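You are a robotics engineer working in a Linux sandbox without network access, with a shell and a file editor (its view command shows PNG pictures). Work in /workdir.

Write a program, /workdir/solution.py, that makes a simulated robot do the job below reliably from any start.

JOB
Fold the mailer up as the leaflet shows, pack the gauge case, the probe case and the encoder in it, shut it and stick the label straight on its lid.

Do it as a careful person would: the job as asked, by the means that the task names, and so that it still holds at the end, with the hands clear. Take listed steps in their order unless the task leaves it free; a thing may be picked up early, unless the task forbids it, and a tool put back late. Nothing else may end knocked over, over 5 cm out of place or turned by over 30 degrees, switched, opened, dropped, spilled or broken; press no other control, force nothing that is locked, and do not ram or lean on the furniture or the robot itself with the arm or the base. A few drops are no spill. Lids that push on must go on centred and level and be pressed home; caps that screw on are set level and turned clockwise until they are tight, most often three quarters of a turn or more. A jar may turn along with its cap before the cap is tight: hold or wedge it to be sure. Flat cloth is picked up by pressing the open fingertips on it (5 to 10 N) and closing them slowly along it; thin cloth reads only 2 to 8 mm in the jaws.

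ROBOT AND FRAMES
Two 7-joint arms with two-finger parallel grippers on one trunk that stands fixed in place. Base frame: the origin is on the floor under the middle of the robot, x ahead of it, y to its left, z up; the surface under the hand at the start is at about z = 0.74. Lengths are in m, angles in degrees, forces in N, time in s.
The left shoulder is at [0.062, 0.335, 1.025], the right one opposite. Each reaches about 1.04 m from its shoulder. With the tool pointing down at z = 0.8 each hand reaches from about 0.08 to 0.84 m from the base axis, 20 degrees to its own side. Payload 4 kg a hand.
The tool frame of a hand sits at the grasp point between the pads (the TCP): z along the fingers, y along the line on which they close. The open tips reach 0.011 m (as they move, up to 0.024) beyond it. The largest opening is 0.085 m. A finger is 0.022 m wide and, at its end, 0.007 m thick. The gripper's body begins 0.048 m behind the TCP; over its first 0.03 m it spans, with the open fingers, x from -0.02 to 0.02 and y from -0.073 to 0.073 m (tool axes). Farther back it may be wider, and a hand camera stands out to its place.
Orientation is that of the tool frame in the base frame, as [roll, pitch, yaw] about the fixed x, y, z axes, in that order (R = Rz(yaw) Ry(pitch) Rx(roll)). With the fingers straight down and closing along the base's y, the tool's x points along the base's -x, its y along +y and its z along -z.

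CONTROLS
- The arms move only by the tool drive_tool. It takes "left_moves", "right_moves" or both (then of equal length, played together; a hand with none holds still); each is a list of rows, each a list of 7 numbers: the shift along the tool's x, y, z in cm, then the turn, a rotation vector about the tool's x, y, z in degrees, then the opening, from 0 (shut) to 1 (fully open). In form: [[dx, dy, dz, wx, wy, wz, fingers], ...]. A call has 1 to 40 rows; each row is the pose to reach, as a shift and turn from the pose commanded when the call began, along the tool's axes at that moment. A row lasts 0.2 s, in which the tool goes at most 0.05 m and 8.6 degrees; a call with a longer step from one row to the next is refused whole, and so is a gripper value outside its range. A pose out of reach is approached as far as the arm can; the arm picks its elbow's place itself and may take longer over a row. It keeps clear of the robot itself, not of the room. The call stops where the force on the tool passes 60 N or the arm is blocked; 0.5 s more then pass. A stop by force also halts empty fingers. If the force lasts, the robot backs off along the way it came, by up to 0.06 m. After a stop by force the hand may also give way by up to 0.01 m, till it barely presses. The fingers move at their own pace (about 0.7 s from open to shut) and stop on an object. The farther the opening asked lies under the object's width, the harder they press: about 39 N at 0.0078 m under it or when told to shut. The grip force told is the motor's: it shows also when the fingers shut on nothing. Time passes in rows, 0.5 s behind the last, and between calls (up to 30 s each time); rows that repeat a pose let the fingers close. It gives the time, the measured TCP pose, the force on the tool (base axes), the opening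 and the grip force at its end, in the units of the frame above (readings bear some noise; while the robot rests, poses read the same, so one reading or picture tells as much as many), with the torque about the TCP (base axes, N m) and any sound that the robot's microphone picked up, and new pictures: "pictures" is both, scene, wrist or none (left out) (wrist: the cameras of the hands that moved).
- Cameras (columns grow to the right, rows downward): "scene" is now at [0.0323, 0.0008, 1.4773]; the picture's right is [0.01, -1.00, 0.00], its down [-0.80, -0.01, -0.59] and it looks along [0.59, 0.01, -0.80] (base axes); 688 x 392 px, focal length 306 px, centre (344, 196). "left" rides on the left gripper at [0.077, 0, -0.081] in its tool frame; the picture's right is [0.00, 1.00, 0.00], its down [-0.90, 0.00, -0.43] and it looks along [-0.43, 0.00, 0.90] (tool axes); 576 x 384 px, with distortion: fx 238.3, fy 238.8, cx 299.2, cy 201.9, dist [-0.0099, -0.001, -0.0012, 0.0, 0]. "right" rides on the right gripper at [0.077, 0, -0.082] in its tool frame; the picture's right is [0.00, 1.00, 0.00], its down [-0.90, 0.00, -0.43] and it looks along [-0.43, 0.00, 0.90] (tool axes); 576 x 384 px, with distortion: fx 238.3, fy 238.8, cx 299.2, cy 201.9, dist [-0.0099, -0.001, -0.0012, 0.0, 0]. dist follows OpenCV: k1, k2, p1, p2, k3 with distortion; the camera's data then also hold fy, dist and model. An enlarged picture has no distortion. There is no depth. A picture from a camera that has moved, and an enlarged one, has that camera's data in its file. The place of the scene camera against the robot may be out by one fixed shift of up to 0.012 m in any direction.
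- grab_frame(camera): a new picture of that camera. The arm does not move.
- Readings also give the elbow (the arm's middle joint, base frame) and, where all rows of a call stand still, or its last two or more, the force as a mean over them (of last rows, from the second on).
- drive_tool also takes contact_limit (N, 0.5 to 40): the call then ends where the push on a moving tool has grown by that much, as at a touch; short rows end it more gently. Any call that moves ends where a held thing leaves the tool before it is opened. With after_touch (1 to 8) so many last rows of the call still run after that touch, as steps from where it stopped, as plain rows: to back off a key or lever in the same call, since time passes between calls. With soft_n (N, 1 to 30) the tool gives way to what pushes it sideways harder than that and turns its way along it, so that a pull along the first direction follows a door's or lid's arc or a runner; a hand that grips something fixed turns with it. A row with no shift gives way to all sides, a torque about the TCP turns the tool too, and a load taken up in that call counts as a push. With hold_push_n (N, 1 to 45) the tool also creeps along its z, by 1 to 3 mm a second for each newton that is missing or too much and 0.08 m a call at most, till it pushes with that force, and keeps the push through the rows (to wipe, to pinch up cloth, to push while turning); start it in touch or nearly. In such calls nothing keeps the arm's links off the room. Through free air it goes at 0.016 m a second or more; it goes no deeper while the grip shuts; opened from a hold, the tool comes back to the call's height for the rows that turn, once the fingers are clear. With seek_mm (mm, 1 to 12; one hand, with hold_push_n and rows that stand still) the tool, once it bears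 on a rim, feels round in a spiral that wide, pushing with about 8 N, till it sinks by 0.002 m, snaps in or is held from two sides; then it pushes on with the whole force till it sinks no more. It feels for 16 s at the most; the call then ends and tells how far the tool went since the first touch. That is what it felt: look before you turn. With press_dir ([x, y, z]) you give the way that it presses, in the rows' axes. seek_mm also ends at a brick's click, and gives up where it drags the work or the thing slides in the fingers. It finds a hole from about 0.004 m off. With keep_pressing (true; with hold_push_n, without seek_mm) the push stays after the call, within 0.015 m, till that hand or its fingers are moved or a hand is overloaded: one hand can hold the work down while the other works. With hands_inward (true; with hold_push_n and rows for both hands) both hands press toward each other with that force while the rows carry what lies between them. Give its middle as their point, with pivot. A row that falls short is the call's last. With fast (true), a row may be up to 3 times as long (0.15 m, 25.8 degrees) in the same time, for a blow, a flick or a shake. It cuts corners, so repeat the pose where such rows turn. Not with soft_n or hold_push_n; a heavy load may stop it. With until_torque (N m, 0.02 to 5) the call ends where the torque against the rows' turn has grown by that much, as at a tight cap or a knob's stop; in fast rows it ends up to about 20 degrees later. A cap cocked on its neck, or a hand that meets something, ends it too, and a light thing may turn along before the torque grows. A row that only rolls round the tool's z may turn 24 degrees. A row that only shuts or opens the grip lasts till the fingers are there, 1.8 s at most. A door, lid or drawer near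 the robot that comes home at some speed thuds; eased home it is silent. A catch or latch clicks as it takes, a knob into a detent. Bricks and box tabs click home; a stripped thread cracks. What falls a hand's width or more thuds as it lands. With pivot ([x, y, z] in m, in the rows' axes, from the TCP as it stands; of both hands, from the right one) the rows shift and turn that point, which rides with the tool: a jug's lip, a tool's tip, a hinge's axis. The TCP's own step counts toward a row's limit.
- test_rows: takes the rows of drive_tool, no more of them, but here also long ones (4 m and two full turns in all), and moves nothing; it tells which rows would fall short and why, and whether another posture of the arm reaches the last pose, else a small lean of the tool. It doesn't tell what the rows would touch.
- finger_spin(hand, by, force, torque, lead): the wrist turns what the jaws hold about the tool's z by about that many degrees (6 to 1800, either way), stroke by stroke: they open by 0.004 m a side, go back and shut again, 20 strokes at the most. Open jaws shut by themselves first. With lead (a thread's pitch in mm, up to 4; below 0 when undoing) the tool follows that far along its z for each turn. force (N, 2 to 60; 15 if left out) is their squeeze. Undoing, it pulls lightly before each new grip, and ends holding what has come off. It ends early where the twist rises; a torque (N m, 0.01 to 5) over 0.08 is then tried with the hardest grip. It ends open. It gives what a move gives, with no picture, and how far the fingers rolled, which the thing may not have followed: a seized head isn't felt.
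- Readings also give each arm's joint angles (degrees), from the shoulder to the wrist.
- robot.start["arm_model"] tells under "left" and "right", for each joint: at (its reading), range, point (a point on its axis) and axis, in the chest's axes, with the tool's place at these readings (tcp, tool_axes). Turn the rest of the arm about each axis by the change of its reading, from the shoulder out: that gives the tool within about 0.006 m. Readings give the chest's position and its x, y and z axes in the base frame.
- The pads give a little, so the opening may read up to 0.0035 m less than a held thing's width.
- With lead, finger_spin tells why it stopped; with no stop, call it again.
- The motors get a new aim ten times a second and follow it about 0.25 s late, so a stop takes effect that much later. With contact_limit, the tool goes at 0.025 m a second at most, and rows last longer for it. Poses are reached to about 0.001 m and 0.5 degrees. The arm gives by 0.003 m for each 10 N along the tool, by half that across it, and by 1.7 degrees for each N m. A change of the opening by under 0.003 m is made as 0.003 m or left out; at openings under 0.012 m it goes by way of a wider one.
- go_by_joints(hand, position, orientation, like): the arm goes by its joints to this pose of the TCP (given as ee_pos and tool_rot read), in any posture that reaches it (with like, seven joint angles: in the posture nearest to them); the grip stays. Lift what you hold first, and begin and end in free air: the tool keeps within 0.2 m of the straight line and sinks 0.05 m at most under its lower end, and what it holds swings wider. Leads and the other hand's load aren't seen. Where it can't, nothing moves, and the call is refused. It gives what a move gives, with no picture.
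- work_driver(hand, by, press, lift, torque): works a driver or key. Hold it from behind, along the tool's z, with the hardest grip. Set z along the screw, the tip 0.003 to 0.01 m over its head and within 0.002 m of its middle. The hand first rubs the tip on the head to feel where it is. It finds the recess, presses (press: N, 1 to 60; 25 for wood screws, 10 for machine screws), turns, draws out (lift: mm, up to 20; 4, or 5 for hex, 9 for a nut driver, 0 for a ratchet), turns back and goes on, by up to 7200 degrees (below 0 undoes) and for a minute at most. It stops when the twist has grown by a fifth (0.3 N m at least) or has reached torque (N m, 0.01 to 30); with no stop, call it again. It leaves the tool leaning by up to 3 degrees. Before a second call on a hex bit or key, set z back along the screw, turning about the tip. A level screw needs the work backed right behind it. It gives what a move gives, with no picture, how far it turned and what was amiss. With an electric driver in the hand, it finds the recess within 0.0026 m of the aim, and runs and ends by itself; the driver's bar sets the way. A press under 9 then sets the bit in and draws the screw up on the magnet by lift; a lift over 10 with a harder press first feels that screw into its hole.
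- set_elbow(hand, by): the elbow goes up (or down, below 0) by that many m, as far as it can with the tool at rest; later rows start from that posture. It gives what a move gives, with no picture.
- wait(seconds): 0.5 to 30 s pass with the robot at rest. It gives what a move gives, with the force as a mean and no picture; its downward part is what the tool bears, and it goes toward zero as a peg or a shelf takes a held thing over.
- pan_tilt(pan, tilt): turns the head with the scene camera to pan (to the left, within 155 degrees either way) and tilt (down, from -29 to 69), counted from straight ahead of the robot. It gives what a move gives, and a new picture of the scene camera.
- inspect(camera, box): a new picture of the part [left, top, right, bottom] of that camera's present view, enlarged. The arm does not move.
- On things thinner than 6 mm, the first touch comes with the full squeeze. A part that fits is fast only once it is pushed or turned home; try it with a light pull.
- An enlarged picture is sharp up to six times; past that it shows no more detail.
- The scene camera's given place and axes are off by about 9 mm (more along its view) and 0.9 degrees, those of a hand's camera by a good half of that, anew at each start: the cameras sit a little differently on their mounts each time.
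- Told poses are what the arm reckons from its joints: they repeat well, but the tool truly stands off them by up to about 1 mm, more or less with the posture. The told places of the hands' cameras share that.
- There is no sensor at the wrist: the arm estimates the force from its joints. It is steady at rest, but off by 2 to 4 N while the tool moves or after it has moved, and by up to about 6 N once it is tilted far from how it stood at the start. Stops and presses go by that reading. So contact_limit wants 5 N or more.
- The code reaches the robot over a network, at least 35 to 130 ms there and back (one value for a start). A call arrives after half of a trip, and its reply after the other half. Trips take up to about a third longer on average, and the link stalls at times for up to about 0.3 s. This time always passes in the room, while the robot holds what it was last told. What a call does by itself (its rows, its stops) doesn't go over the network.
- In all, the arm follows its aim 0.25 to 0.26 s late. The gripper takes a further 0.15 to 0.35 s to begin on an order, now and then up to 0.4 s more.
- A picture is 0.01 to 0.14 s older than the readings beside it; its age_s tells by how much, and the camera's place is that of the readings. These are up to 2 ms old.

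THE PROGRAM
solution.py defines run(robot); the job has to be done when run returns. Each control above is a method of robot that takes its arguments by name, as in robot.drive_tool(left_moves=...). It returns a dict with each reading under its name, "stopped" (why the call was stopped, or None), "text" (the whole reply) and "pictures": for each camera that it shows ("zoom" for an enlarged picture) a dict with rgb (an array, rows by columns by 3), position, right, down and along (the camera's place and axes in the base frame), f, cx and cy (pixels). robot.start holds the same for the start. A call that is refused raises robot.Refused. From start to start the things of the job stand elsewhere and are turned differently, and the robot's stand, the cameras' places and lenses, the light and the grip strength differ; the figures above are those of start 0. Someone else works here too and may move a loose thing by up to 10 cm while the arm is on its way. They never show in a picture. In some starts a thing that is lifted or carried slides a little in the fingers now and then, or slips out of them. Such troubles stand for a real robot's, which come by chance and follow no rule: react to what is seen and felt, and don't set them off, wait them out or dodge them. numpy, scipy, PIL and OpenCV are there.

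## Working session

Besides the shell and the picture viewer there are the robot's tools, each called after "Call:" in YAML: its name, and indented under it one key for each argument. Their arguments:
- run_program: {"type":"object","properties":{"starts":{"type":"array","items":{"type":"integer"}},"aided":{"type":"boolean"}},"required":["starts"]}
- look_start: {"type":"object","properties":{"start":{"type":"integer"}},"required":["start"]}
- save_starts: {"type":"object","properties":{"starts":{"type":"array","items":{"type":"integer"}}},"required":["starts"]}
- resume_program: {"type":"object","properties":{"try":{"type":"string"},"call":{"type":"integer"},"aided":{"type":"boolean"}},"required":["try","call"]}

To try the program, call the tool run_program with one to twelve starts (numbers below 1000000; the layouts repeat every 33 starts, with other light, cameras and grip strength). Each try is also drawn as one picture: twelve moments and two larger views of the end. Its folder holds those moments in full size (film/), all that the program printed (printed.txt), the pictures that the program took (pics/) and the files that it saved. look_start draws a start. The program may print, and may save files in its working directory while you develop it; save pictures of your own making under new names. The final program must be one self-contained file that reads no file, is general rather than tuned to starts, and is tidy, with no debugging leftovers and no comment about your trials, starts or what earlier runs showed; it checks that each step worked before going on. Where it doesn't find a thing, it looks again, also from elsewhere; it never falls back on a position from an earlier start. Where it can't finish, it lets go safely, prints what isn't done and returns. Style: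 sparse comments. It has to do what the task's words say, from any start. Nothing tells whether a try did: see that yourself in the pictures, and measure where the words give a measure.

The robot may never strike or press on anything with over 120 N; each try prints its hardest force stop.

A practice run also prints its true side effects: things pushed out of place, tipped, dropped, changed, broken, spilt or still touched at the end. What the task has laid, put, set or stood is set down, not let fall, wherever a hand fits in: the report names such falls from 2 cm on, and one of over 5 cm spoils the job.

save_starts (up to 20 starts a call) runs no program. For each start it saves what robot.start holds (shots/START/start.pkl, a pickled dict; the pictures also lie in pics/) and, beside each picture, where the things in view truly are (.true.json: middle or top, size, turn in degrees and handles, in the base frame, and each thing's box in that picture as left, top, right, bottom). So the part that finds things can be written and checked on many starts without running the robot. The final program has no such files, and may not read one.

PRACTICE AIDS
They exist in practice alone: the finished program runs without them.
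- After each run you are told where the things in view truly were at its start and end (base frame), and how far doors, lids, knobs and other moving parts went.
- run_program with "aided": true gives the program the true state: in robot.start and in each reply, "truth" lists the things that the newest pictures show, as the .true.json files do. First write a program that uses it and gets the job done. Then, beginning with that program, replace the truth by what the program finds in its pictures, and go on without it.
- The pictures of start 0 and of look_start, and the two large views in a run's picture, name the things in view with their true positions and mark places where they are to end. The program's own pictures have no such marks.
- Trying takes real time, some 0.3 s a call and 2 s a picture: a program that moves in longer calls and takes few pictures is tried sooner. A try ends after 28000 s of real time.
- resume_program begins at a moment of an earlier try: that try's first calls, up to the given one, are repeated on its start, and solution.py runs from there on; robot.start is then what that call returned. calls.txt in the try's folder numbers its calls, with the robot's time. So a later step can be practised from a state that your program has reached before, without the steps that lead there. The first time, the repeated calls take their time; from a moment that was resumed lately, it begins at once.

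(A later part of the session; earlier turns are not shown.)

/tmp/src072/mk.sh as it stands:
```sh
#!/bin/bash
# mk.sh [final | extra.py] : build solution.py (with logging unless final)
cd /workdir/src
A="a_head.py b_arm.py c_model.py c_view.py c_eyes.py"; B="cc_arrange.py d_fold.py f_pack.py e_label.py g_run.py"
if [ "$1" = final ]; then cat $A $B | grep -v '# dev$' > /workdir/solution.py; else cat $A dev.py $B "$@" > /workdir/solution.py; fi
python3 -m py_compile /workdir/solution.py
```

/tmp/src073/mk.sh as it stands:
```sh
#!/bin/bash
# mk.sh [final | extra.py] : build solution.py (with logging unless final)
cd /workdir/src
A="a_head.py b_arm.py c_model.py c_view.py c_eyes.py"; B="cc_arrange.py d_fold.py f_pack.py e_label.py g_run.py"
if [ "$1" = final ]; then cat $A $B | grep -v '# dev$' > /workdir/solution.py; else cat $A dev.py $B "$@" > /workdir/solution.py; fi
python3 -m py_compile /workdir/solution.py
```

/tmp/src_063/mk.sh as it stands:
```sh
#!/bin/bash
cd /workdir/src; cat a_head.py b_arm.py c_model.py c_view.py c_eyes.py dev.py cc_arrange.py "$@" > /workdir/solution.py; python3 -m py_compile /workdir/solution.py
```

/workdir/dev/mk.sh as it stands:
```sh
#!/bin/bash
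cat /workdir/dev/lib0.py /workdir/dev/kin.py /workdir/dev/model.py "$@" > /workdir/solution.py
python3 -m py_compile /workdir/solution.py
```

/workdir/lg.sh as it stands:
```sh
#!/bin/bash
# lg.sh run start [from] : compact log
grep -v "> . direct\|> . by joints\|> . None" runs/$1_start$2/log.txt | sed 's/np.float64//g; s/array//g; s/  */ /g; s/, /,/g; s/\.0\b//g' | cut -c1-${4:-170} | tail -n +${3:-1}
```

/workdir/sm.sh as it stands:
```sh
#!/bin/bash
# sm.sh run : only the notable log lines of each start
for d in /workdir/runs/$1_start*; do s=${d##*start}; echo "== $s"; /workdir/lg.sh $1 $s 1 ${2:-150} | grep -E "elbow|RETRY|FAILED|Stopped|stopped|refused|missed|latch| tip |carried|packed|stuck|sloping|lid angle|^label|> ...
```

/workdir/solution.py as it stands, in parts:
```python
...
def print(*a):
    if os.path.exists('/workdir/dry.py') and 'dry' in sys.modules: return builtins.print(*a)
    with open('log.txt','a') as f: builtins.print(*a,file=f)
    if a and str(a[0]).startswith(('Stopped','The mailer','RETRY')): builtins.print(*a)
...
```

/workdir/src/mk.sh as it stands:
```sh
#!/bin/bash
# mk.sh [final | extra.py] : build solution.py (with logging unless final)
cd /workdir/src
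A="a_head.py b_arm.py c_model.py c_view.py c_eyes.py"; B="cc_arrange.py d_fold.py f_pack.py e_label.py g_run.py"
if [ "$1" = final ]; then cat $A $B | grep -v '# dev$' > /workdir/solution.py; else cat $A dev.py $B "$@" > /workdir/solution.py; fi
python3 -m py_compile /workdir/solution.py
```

Call:
run_program:
  starts: [28,61,59,60,62,63]
  aided: true

```text
start 28: the program ran to its end; ended at 1115 s after 515 calls; force stops 0; side effects: none; picture: runs/080_start28/film.png
truly, at the start (base frame, m): mailer middle [0.62, -0.027, 0.741], turned 78.0 degrees; gauge case middle [0.546, 0.297, 0.748], turned -80.0 degrees; mailer inside top [0.616, -0.026, 0.743], turned 78.0 degrees; probe case middle [0.825, 0.29, 0.748], turned -44.0 degrees; encoder middle [0.527, 0.427, 0.748], turned -89.0 degrees; label middle [0.604, -0.428, 0.815], turned -115.0 degrees; mailer right inner wall middle [0.666, 0.195, 0.741], turned to 0.0 degrees (shut 90.0, open 0.0); mailer right back ear middle [0.547, 0.126, 0.741], turned to 0.0 degrees (shut 90.0, open 0.0); mailer right lid wing middle [0.443, 0.138, 0.741], turned to 0.0 degrees (shut 90.0, open 0.0); mailer right wall top middle [0.658, 0.156, 0.741], turned to 0.0 degrees (shut 90.0, open 0.0); mailer left back ear middle [0.491, -0.138, 0.741], turned to 0.0 degrees (shut 90.0, open 0.0); mailer left lid wing middle [0.391, -0.107, 0.741], turned to 0.0 degrees (shut 90.0, open 0.0); mailer right outer wall middle [0.65, 0.116, 0.741], turned to -0.0 degrees (shut 90.0, open 0.0); mailer left outer wall middle [0.59, -0.17, 0.741], turned to 0.0 degrees (shut 90.0, open 0.0); mailer left wall top middle [0.581, -0.21, 0.741], turned to 0.0 degrees (shut 90.0, open 0.0); mailer back wall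 middle [0.518, -0.006, 0.741], turned to -0.0 degrees (shut 90.0, open 0.0)
truly, at the end (base frame, m): label middle [0.473, 0.014, 0.816], turned -86.0 degrees; mailer left wall top middle [0.466, 0.142, 0.816], turned to 92.4 degrees (shut 90.0, open 0.0); mailer left outer wall middle [0.466, 0.145, 0.779], turned to 89.7 degrees (shut 90.0, open 0.0); mailer left inner wall middle [0.466, 0.138, 0.779], turned to 87.0 degrees (shut 90.0, open 0.0); label feeder middle [0.634, -0.442, 0.777], turned -115.0 degrees; mailer right wall top middle [0.481, -0.068, 0.817], turned to 88.5 degrees (shut 90.0, open 0.0); mailer lid middle [0.474, 0.037, 0.814], turned to 91.3 degrees (shut 90.0, open 0.0); mailer right outer wall middle [0.481, -0.072, 0.779], turned to 89.6 degrees (shut 90.0, open 0.0); mailer right inner wall middle [0.481, -0.064, 0.78], turned to 91.0 degrees (shut 90.0, open 0.0)
truly, parts that move: mailer right inner wall turns from 90 (shut) to 0 (open) degrees: 0 at the start, -0.1 to 121.4 on the way, 91 at the end; mailer right back ear turns from 90 (shut) to 0 (open) degrees: 0 at the start, -78.8 to 165.6 on the way, 89.6 at the end; mailer right lid wing turns from 90 (shut) to 0 (open) degrees: 0 at the start, -0.2 to 172 on the way, 92.2 at the end; mailer right wall top turns from 90 (shut) to 0 (open) degrees: 0 at the start, 0 to 91.7 on the way, 88.5 at the end; mailer left back ear turns from 90 (shut) to 0 (open) degrees: 0 at the start, -78.8 to 167.5 on the way, 89.6 at the end; mailer left lid wing turns from 90 (shut) to 0 (open) degrees: 0 at the start, 0 to 172 on the way, 92.5 at the end; mailer right outer wall turns from 90 (shut) to 0 (open) degrees: -0 at the start, -0 to 90.3 on the way, 89.6 at the end; mailer left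 outer wall turns from 90 (shut) to 0 (open) degrees: 0 at the start, 0 to 90.3 on the way, 89.7 at the end
The mailer is folded, packed, shut and labelled.

start 61: the program ran to its end; ended at 1177 s after 553 calls; force stops 0; side effects: none; picture: runs/080_start61/film.png
truly, at the start (base frame, m): mailer middle [0.62, -0.027, 0.741], turned 78.0 degrees; gauge case middle [0.546, 0.298, 0.748], turned -80.0 degrees; mailer inside top [0.616, -0.026, 0.743], turned 78.0 degrees; probe case middle [0.825, 0.29, 0.748], turned -44.0 degrees; encoder middle [0.527, 0.427, 0.748], turned -89.0 degrees; label middle [0.604, -0.428, 0.815], turned -115.0 degrees; mailer left back ear middle [0.492, -0.138, 0.741], turned to 0.0 degrees (shut 90.0, open 0.0); mailer left wall top middle [0.581, -0.21, 0.741], turned to 0.0 degrees (shut 90.0, open 0.0); mailer left inner wall middle [0.573, -0.249, 0.741], turned to 0.0 degrees (shut 90.0, open 0.0); mailer left outer wall middle [0.59, -0.17, 0.741], turned to 0.0 degrees (shut 90.0, open 0.0); mailer left lid wing middle [0.391, -0.107, 0.741], turned to 0.0 degrees (shut 90.0, open 0.0); mailer left front ear middle [0.693, -0.18, 0.741], turned to -0.0 degrees (shut 90.0, open 0.0); mailer back wall middle [0.518, -0.005, 0.741], turned to -0.0 degrees (shut 90.0, open 0.0); mailer right lid wing middle [0.443, 0.138, 0.741], turned to 0.0 degrees (shut 90.0, open 0.0); mailer lid middle [0.418, 0.015, 0.741], turned to -0.0 degrees (shut 90.0, open 0.0); label feeder middle [0.634, -0.441, 0.777], turned -115.0 degrees
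truly, at the end (base frame, m): label middle [0.478, 0.015, 0.816], turned -92.0 degrees; mailer left wall top middle [0.485, 0.141, 0.817], turned to 89.2 degrees (shut 90.0, open 0.0); mailer left outer wall middle [0.486, 0.144, 0.779], turned to 89.6 degrees (shut 90.0, open 0.0); mailer left inner wall middle [0.485, 0.137, 0.78], turned to 90.2 degrees (shut 90.0, open 0.0); label feeder middle [0.634, -0.442, 0.777], turned -115.0 degrees; mailer right wall top middle [0.479, -0.07, 0.817], turned to 88.8 degrees (shut 90.0, open 0.0); mailer right outer wall middle [0.479, -0.073, 0.779], turned to 89.6 degrees (shut 90.0, open 0.0); mailer lid middle [0.483, 0.035, 0.814], turned to 91.0 degrees (shut 90.0, open 0.0); mailer right inner wall middle [0.48, -0.066, 0.78], turned to 90.6 degrees (shut 90.0, open 0.0)
truly, parts that move: mailer left back ear turns from 90 (shut) to 0 (open) degrees: 0 at the start, -78.8 to 170.6 on the way, 89.6 at the end; mailer left wall top turns from 90 (shut) to 0 (open) degrees: 0 at the start, 0 to 91.6 on the way, 89.2 at the end; mailer left inner wall turns from 90 (shut) to 0 (open) degrees: 0 at the start, -0.1 to 123.9 on the way, 90.2 at the end; mailer left outer wall turns from 90 (shut) to 0 (open) degrees: 0 at the start, 0 to 90.4 on the way, 89.6 at the end; mailer left lid wing turns from 90 (shut) to 0 (open) degrees: 0 at the start, -0.5 to 172 on the way, 92.4 at the end; mailer left front ear turns from 90 (shut) to 0 (open) degrees: -0 at the start, -78.1 to 169.2 on the way, 89.6 at the end; mailer back wall turns from 90 (shut) to 0 (open) degrees: -0 at the start, -0 to 162 on the way, 91 at the end; mailer right lid wing turns from 90 (shut) to 0 (open) degrees: 0 at the start, 0 to 172 on the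 way, 92.5 at the end
The mailer is folded, packed, shut and labelled.

start 59: the program ran to its end; ended at 984 s after 463 calls; force stops 0; side effects: none; picture: runs/080_start59/film.png
truly, at the start (base frame, m): mailer middle [0.528, -0.026, 0.741], turned -60.0 degrees; gauge case middle [0.62, 0.348, 0.748], turned -56.0 degrees; mailer inside top [0.532, -0.024, 0.743], turned -60.0 degrees; probe case middle [0.738, 0.285, 0.748], turned -44.0 degrees; encoder middle [0.892, 0.35, 0.748], turned -66.0 degrees; label middle [0.519, -0.357, 0.815], turned -113.0 degrees; mailer front wall middle [0.438, -0.078, 0.741], turned to 0.0 degrees (shut 90.0, open 0.0); mailer right front ear middle [0.506, -0.194, 0.741], turned to -0.0 degrees (shut 90.0, open 0.0); mailer right outer wall middle [0.601, -0.153, 0.741], turned to 0.0 degrees (shut 90.0, open 0.0); mailer left inner wall middle [0.415, 0.171, 0.741], turned to 0.0 degrees (shut 90.0, open 0.0); mailer left front ear middle [0.372, 0.04, 0.741], turned to -0.0 degrees (shut 90.0, open 0.0); mailer right wall top middle [0.621, -0.188, 0.741], turned to 0.0 degrees (shut 90.0, open 0.0); mailer left wall top middle [0.435, 0.136, 0.741], turned to 0.0 degrees (shut 90.0, open 0.0); mailer left back ear middle [0.55, 0.142, 0.741], turned to 0.0 degrees (shut 90.0, open 0.0); mailer left outer wall middle [0.456, 0.101, 0.741], turned to 0.0 degrees (shut 90.0, open 0.0); mailer right inner wall middle [0.641, -0.223, 0.741], turned to 0.0 degrees (shut 90.0, open 0.0)
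truly, at the end (base frame, m): label middle [0.482, 0.055, 0.816], turned -90.0 degrees; mailer left wall top middle [0.484, 0.182, 0.817], turned to 89.7 degrees (shut 90.0, open 0.0); label feeder middle [0.549, -0.37, 0.777], turned -113.0 degrees; mailer left outer wall middle [0.484, 0.185, 0.779], turned to 89.6 degrees (shut 90.0, open 0.0); mailer left inner wall middle [0.484, 0.178, 0.78], turned to 89.7 degrees (shut 90.0, open 0.0); mailer lid middle [0.484, 0.077, 0.814], turned to 91.0 degrees (shut 90.0, open 0.0); mailer front wall middle [0.417, 0.078, 0.779], turned to 89.3 degrees (shut 90.0, open 0.0); mailer tuck flap middle [0.42, 0.078, 0.778], turned to 88.6 degrees (shut 90.0, open 0.0); mailer right wall top middle [0.483, -0.028, 0.817], turned to 88.5 degrees (shut 90.0, open 0.0); mailer back wall middle [0.549, 0.076, 0.779], turned to 91.0 degrees (shut 90.0, open 0.0)
truly, parts that move: mailer front wall turns from 90 (shut) to 0 (open) degrees: 0 at the start, -0.3 to 161.7 on the way, 89.3 at the end; mailer right front ear turns from 90 (shut) to 0 (open) degrees: -0 at the start, -78.4 to 170.3 on the way, 89.6 at the end; mailer right outer wall turns from 90 (shut) to 0 (open) degrees: 0 at the start, -0.1 to 90.4 on the way, 89.6 at the end; mailer left inner wall turns from 90 (shut) to 0 (open) degrees: 0 at the start, -0.1 to 123.4 on the way, 89.7 at the end; mailer left front ear turns from 90 (shut) to 0 (open) degrees: -0 at the start, -78.4 to 172 on the way, 89.6 at the end; mailer right wall top turns from 90 (shut) to 0 (open) degrees: 0 at the start, -0.7 to 90.9 on the way, 88.5 at the end; mailer left wall top turns from 90 (shut) to 0 (open) degrees: 0 at the start, 0 to 91.9 on the way, 89.7 at the end; mailer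 left back ear turns from 90 (shut) to 0 (open) degrees: 0 at the start, -78.8 to 167.8 on the way, 89.6 at the end
The mailer is folded, packed, shut and labelled.

start 60: the program ran to its end; ended at 997 s after 427 calls; force stops 0; side effects: none; picture: runs/080_start60/film.png
truly, at the start (base frame, m): mailer middle [0.504, 0.092, 0.741], turned -63.0 degrees; gauge case middle [0.487, 0.428, 0.748], turned 165.0 degrees; mailer inside top [0.508, 0.093, 0.743], turned -63.0 degrees; probe case middle [0.68, 0.437, 0.748], turned -93.0 degrees; encoder middle [0.87, 0.326, 0.748], turned -20.0 degrees; label middle [0.766, -0.232, 0.815], turned -54.0 degrees; mailer right front ear middle [0.473, -0.075, 0.741], turned to -0.0 degrees (shut 90.0, open 0.0); mailer front wall middle [0.411, 0.045, 0.741], turned to 0.0 degrees (shut 90.0, open 0.0); mailer right outer wall middle [0.57, -0.039, 0.741], turned to -0.0 degrees (shut 90.0, open 0.0); mailer right wall top middle [0.588, -0.075, 0.741], turned to 0.0 degrees (shut 90.0, open 0.0); mailer left inner wall middle [0.402, 0.295, 0.741], turned to 0.0 degrees (shut 90.0, open 0.0); mailer left back ear middle [0.535, 0.258, 0.741], turned to 0.0 degrees (shut 90.0, open 0.0); mailer left wall top middle [0.42, 0.259, 0.741], turned to 0.0 degrees (shut 90.0, open 0.0); mailer right inner wall middle [0.606, -0.111, 0.741], turned to 0.0 degrees (shut 90.0, open 0.0); mailer left lid wing middle [0.633, 0.297, 0.741], turned to 0.0 degrees (shut 90.0, open 0.0); mailer left outer wall middle [0.439, 0.222, 0.741], turned to -0.0 degrees (shut 90.0, open 0.0)
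truly, at the end (base frame, m): label middle [0.482, 0.027, 0.816], turned -90.0 degrees; mailer left wall top middle [0.482, 0.153, 0.817], turned to 89.1 degrees (shut 90.0, open 0.0); mailer left outer wall middle [0.482, 0.156, 0.779], turned to 89.6 degrees (shut 90.0, open 0.0); mailer left inner wall middle [0.482, 0.149, 0.78], turned to 90.4 degrees (shut 90.0, open 0.0); mailer right wall top middle [0.486, -0.058, 0.817], turned to 88.0 degrees (shut 90.0, open 0.0); mailer lid middle [0.484, 0.047, 0.814], turned to 91.1 degrees (shut 90.0, open 0.0); mailer right outer wall middle [0.486, -0.061, 0.779], turned to 89.6 degrees (shut 90.0, open 0.0); mailer right inner wall middle [0.485, -0.054, 0.78], turned to 91.5 degrees (shut 90.0, open 0.0); mailer front wall middle [0.417, 0.046, 0.779], turned to 89.4 degrees (shut 90.0, open 0.0)
truly, parts that move: mailer right front ear turns from 90 (shut) to 0 (open) degrees: -0 at the start, -77.6 to 170.2 on the way, 89.6 at the end; mailer front wall turns from 90 (shut) to 0 (open) degrees: 0 at the start, -0.1 to 161.4 on the way, 89.4 at the end; mailer right outer wall turns from 90 (shut) to 0 (open) degrees: -0 at the start, -0 to 90.3 on the way, 89.6 at the end; mailer right wall top turns from 90 (shut) to 0 (open) degrees: 0 at the start, 0 to 90.7 on the way, 88 at the end; mailer left inner wall turns from 90 (shut) to 0 (open) degrees: 0 at the start, -0.1 to 123.7 on the way, 90.4 at the end; mailer left back ear turns from 90 (shut) to 0 (open) degrees: 0 at the start, -78.8 to 170.3 on the way, 89.6 at the end; mailer left wall top turns from 90 (shut) to 0 (open) degrees: 0 at the start, 0 to 92.2 on the way, 89.1 at the end; mailer right inner wall turns from 90 (shut) to 0 (open) degrees: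 0 at the start, -0.1 to 122.6 on the way, 91.5 at the end
The mailer is folded, packed, shut and labelled.

start 62: the program ran to its end; ended at 960 s after 434 calls; force stops 0; side effects: none; picture: runs/080_start62/film.png
truly, at the start (base frame, m): mailer middle [0.475, 0.061, 0.741], turned -105.0 degrees; gauge case middle [0.663, 0.496, 0.748], turned 167.0 degrees; mailer inside top [0.479, 0.06, 0.743], turned -105.0 degrees; probe case middle [0.694, 0.24, 0.748], turned 103.0 degrees; encoder middle [0.623, 0.419, 0.748], turned -11.0 degrees; label middle [0.533, -0.357, 0.815], turned -52.0 degrees; mailer left inner wall middle [0.534, 0.28, 0.741], turned to 0.0 degrees (shut 90.0, open 0.0); mailer right outer wall middle [0.438, -0.08, 0.741], turned to -0.0 degrees (shut 90.0, open 0.0); mailer left wall top middle [0.523, 0.241, 0.741], turned to 0.0 degrees (shut 90.0, open 0.0); mailer right wall top middle [0.428, -0.12, 0.741], turned to 0.0 degrees (shut 90.0, open 0.0); mailer right back ear middle [0.54, -0.096, 0.741], turned to 0.0 degrees (shut 90.0, open 0.0); mailer left outer wall middle [0.513, 0.202, 0.741], turned to -0.0 degrees (shut 90.0, open 0.0); mailer right inner wall middle [0.417, -0.159, 0.741], turned to 0.0 degrees (shut 90.0, open 0.0); mailer right front ear middle [0.342, -0.043, 0.741], turned to -0.0 degrees (shut 90.0, open 0.0); mailer left front ear middle [0.411, 0.218, 0.741], turned to -0.0 degrees (shut 90.0, open 0.0); mailer back wall middle [0.576, 0.034, 0.741], turned to -0.0 degrees (shut 90.0, open 0.0)
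truly, at the end (base frame, m): label middle [0.452, 0.062, 0.816], turned -92.0 degrees; mailer left wall top middle [0.457, 0.186, 0.817], turned to 89.4 degrees (shut 90.0, open 0.0); label feeder middle [0.559, -0.337, 0.777], turned -52.0 degrees; mailer left inner wall middle [0.457, 0.182, 0.78], turned to 90.0 degrees (shut 90.0, open 0.0); mailer lid middle [0.454, 0.081, 0.814], turned to 91.1 degrees (shut 90.0, open 0.0); mailer front wall middle [0.387, 0.083, 0.779], turned to 89.4 degrees (shut 90.0, open 0.0); mailer tuck flap middle [0.39, 0.083, 0.778], turned to 88.6 degrees (shut 90.0, open 0.0); mailer back wall middle [0.52, 0.079, 0.779], turned to 91.0 degrees (shut 90.0, open 0.0); mailer right wall top middle [0.451, -0.024, 0.817], turned to 88.1 degrees (shut 90.0, open 0.0)
truly, parts that move: mailer left inner wall turns from 90 (shut) to 0 (open) degrees: 0 at the start, -0.1 to 122.9 on the way, 90 at the end; mailer right outer wall turns from 90 (shut) to 0 (open) degrees: -0 at the start, -0 to 90.4 on the way, 89.6 at the end; mailer left wall top turns from 90 (shut) to 0 (open) degrees: 0 at the start, 0 to 92.2 on the way, 89.4 at the end; mailer right wall top turns from 90 (shut) to 0 (open) degrees: 0 at the start, 0 to 91 on the way, 88.1 at the end; mailer right back ear turns from 90 (shut) to 0 (open) degrees: 0 at the start, -78.9 to 165.4 on the way, 89.6 at the end; mailer left outer wall turns from 90 (shut) to 0 (open) degrees: -0 at the start, -0 to 90.3 on the way, 89.6 at the end; mailer right inner wall turns from 90 (shut) to 0 (open) degrees: 0 at the start, 0 to 124.9 on the way, 91.3 at the end; mailer right front ear turns from 90 (shut) to 0 (open) degrees: -0 at the start, -78.1 to 169.3 on the way, 89.6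 at the end
The mailer is folded, packed, shut and labelled.

start 63: the program ran to its end; ended at 1076 s after 475 calls; force stops 0; side effects: none; picture: runs/080_start63/film.png
truly, at the start (base frame, m): mailer middle [0.579, 0.041, 0.741], turned 162.0 degrees; gauge case middle [0.513, 0.536, 0.748], turned 14.0 degrees; mailer inside top [0.578, 0.037, 0.743], turned 162.0 degrees; probe case middle [0.413, 0.416, 0.748], turned -118.0 degrees; encoder middle [0.66, 0.401, 0.748], turned 157.0 degrees; label middle [0.509, -0.384, 0.815], turned -85.0 degrees; mailer right back ear middle [0.419, -0.014, 0.741], turned to 0.0 degrees (shut 90.0, open 0.0); mailer right lid wing middle [0.395, -0.116, 0.741], turned to 0.0 degrees (shut 90.0, open 0.0); mailer right wall top middle [0.402, 0.1, 0.741], turned to 0.0 degrees (shut 90.0, open 0.0); mailer right outer wall middle [0.441, 0.087, 0.741], turned to -0.0 degrees (shut 90.0, open 0.0); mailer right inner wall middle [0.364, 0.112, 0.741], turned to 0.0 degrees (shut 90.0, open 0.0); mailer back wall middle [0.547, -0.058, 0.741], turned to -0.0 degrees (shut 90.0, open 0.0); mailer lid middle [0.515, -0.155, 0.741], turned to 0.0 degrees (shut 90.0, open 0.0); mailer right front ear middle [0.483, 0.181, 0.741], turned to -0.0 degrees (shut 90.0, open 0.0); mailer tuck flap middle [0.484, -0.249, 0.741], turned to -0.0 degrees (shut 90.0, open 0.0); mailer front wall middle [0.612, 0.139, 0.741], turned to 0.0 degrees (shut 90.0, open 0.0)
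truly, at the end (base frame, m): label middle [0.46, 0.018, 0.816], turned -90.0 degrees; label feeder middle [0.542, -0.382, 0.777], turned -85.0 degrees; mailer left wall top middle [0.462, 0.146, 0.816], turned to 90.7 degrees (shut 90.0, open 0.0); mailer left outer wall middle [0.462, 0.149, 0.779], turned to 89.6 degrees (shut 90.0, open 0.0); mailer left inner wall middle [0.462, 0.142, 0.779], turned to 88.8 degrees (shut 90.0, open 0.0); mailer right wall top middle [0.462, -0.065, 0.816], turned to 90.4 degrees (shut 90.0, open 0.0); mailer lid middle [0.463, 0.04, 0.814], turned to 91.3 degrees (shut 90.0, open 0.0); mailer right outer wall middle [0.462, -0.068, 0.779], turned to 89.6 degrees (shut 90.0, open 0.0); mailer right inner wall middle [0.462, -0.061, 0.779], turned to 89.0 degrees (shut 90.0, open 0.0)
truly, parts that move: mailer right back ear turns from 90 (shut) to 0 (open) degrees: 0 at the start, -78.8 to 165.8 on the way, 89.6 at the end; mailer right lid wing turns from 90 (shut) to 0 (open) degrees: 0 at the start, 0 to 172 on the way, 91.1 at the end; mailer right wall top turns from 90 (shut) to 0 (open) degrees: 0 at the start, 0 to 92.6 on the way, 90.4 at the end; mailer right outer wall turns from 90 (shut) to 0 (open) degrees: -0 at the start, -0 to 90.6 on the way, 89.6 at the end; mailer right inner wall turns from 90 (shut) to 0 (open) degrees: 0 at the start, 0 to 121.9 on the way, 89 at the end; mailer back wall turns from 90 (shut) to 0 (open) degrees: -0 at the start, -0 to 162 on the way, 90.7 at the end; mailer lid turns from 90 (shut) to 0 (open) degrees: 0 at the start, -65.8 to 91.3 on the way, 91.3 at the end; mailer right front ear turns from 90 (shut) to 0 (open) degrees: -0 at the start, -78.7 to 168.3 on the way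, 89.6 at the end
The mailer is folded, packed, shut and labelled.
```

```bash
cd /workdir; ./sm.sh 080; cp -r src /tmp/src080
```

```text
== 28
 elbow pan __init__ 0 0.46 [-32,33,-50,86,26,73,158]| elbow set run 0.46 0.38 [-14,26,-18,87,9,68,174]| 19.4 21.9 > r refused [-46. 44. -91. 86. 33. 84. 137.] [-21. 20. -16. 94. 144. -75. 18.] | L L > r travel missed ([2,-3,-0],[1,0,0])| elbow set stand_clear 0.39 0.39 [-47,12,-52,88,9,84,111]| label [-1.4,-0.4,0.2]| > r ((1),0,-1,58,45,6) | S S stuck [2,-0.4,-0.6] [1] ([2.7,-0.4,76],(-0.2),2)| 
== 59
 elbow pan __init__ 0 0.43 [-31,25,-62,82,22,85,150]| elbow set run 0.43 0.38 [-19,19,-40,83,12,82,160]| > r travel missed ([-1,1,2],[1,-0,1])| 18.9 elbow dri fold_front_wall 0.25 0.44 [-18,51,-52,111,40,31,128]| 22.4 L L elbow dri take 0.36 0.43 [-23,35,-30,126,67,19,116]| label [0,0.2,0.3]| > r ((2),0,1,58,45,6) | S S stuck [0.3,-0.7,-0.4] [1] ([1.3,-0.1,76],(0.4),2)| 
== 60
 19.8 23.3 L L elbow dri take 0.38 0.47 [-22,60,-36,64,-147,-50,6]| label [-1.2,0.7,0.2]| > r ((1.1),0,-1,58,45,6) | S stuck [-1.3,0.5,-1.1] [0.99] ([0.3,1,76],(-0.8),2)| 
== 61
 elbow set run 0.42 0.36 [-13,18,-31,82,9,82,162]| elbow set stand_clear 0.41 0.38 [-37,10,-39,88,6,85,1]| 19.1 > l travel missed ([-3,2,0],[-0,0,-1])| 23.5 L L > l row 14 : the held thing left the tool ([8,5,1],[1,2,-2])| elbow dri take 0.38 0.43 [-21,38,-38,125,74,26,103]| elbow set stand_clear 0.4 0.35 [-13,7,-9,89,1,84,94]| label [-1.3,-0.8,-0.3]| > r ((1),0,-1,58,45,6) | S S stuck [0.9,1.5,-0.9] [0.96] ([0.9,-1.9,76],(0),2)| 
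== 62
 > r travel missed ([3,2,1],[-1,-2,-1])| 19.3 elbow dri fold_front_wall 0.24 0.43 [-17,48,-50,115,37,26,130]| 22.9 L L elbow set stand_clear 0.39 0.39 [-45,11,-49,88,8,85,87]| label [-0.7,0.5,0.2]| > r ((2.6),30,1,45,45,6) | S > r travel missed ([-116,127,-70],[1,0,-1])| stuck [-1.1,3.4,-1.3] [1] ([0.6,2,76],(-0.4),2)| 
== 63
 19.1 23.7 L L elbow dri take 0.31 0.43 [-17,53,11,71,-6,72,15]| elbow set stand_clear 0.39 0.34 [-6,7,-1,90,0,84,94]| label [0.3,0.9,-1.1]| > r ((2.1),30,-1,45,60,6) | S S stuck [1,1,-0.8] [1] ([1.2,-1.6,76],(0.6),2)| 
```

```bash
cd /workdir; tail -22 runs/080_start62/log.txt | cut -c1-220; tail -22 runs/080_start62/calls.txt | cut -c1-260
```

```text
   > r direct 0.0 0.95 
   > l direct 0.0 0.98 
  lid angle 90 [(np.float64(0.97), [0.0, 0.4, 0.1], [25524, 25247, 24543, 23420])]
   > r direct 0.2 1.02 
label [-0.7, 0.5, 0.2]
   > r (np.float64(2.6), 30, 1, 45, 45, 6) 
   > r by joints 1.6 2.1 0.92 
  in g 40.7 [2, 1, 0] [31, -28, 72] ([1, -1, 75], 0, 0, [0.814, 0.816])
  shut g 0.4 [-1, -1, 3] [32, -28, 87] ([-2, 1, 87], 0, 0, [0.814, 0.84])
  peeled g 0.4 [1, 2, -2] [32, -27, 196] ([3, -12, 168], 6, 57, [0.864, 0.953])
   > r direct 1.5 0.97 
   > l direct 0.0 0.95 
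  sloping [-2.3, 0.8, -0.3] [0.66] ([-0.1, 2.0, 100.0], np.float64(0.4), 20)
  laid g 0.4 [-1, -1, 2] [32, -29, 89] ([0, 0, 89], -361, 3, [0.816, 0.842])
   > l direct 0.0 0.95 
   > r direct 0.0 0.95 
   > r travel missed ([-116.0, 127.0, -70.0], [1.0, 0.0, -1.0])
  70 stick [(0, 0.53)] e[-1.6, -3.2, 0.2] t954  [0.454, 0.081] -92.0  llw=93 lid=91 tf=89
   > l direct 0.0 0.95 
  stuck [-1.1, 3.4, -1.3] [1.0] ([0.6, 2.0, 76.0], np.float64(-0.4), 2)
   > l direct 0.0 0.95 
The mailer is folded, packed, shut and labelled.
413 930.7 s drive_tool
414 931.4 s drive_tool
415 933.4 s drive_tool
416 934.1 s drive_tool
417 935.9 s drive_tool
418 936.6 s drive_tool
419 937.4 s drive_tool
420 939.4 s drive_tool
421 940.1 s drive_tool
422 940.9 s drive_tool
423 942.6 s drive_tool
424 943.4 s drive_tool
425 944.1 s drive_tool
426 945.3 s drive_tool
427 948.6 s drive_tool
428 951.5 s drive_tool
429 953.9 s drive_tool
430 953.9 s inspect
431 956.7 s drive_tool
432 956.8 s grab_frame
433 956.9 s inspect
434 959.7 s drive_tool
```

```bash
cd /workdir; src/mk.sh final; cp solution.py /tmp/solution081.py; cat > /tmp/unused.py <<'EOF'
import ast,re,collections
s=open('/workdir/solution.py').read(); t=ast.parse(s)
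names=collections.Counter(re.findall(r'[A-Za-z_]\w*',s))
for n in ast.walk(t):
    if isinstance(n,(ast.FunctionDef,ast.ClassDef)) and names[n.name]<2: print('unused',n.name)
    if isinstance(n,ast.Name) and isinstance(n.ctx,ast.Store) and names[n.id]<2: print('unused var',n.id,n.lineno)
    if isinstance(n,ast.FunctionDef):
        used={m.id for m in ast.walk(n) if isinstance(m,ast.Name) and isinstance(m.ctx,ast.Load)}
        for a in n.args.args:
            if a.arg not in used and a.arg!='self': print('unused arg',n.name,a.arg)
        for m in ast.walk(n):
            if isinstance(m,ast.Name) and isinstance(m.ctx,ast.Store) and m.id not in used and m.id!='_': print('unused local',n.name,m.id)
EOF
python3 /tmp/unused.py
```

```text
unused local shut_lid box
unused local choose_grip cost
```

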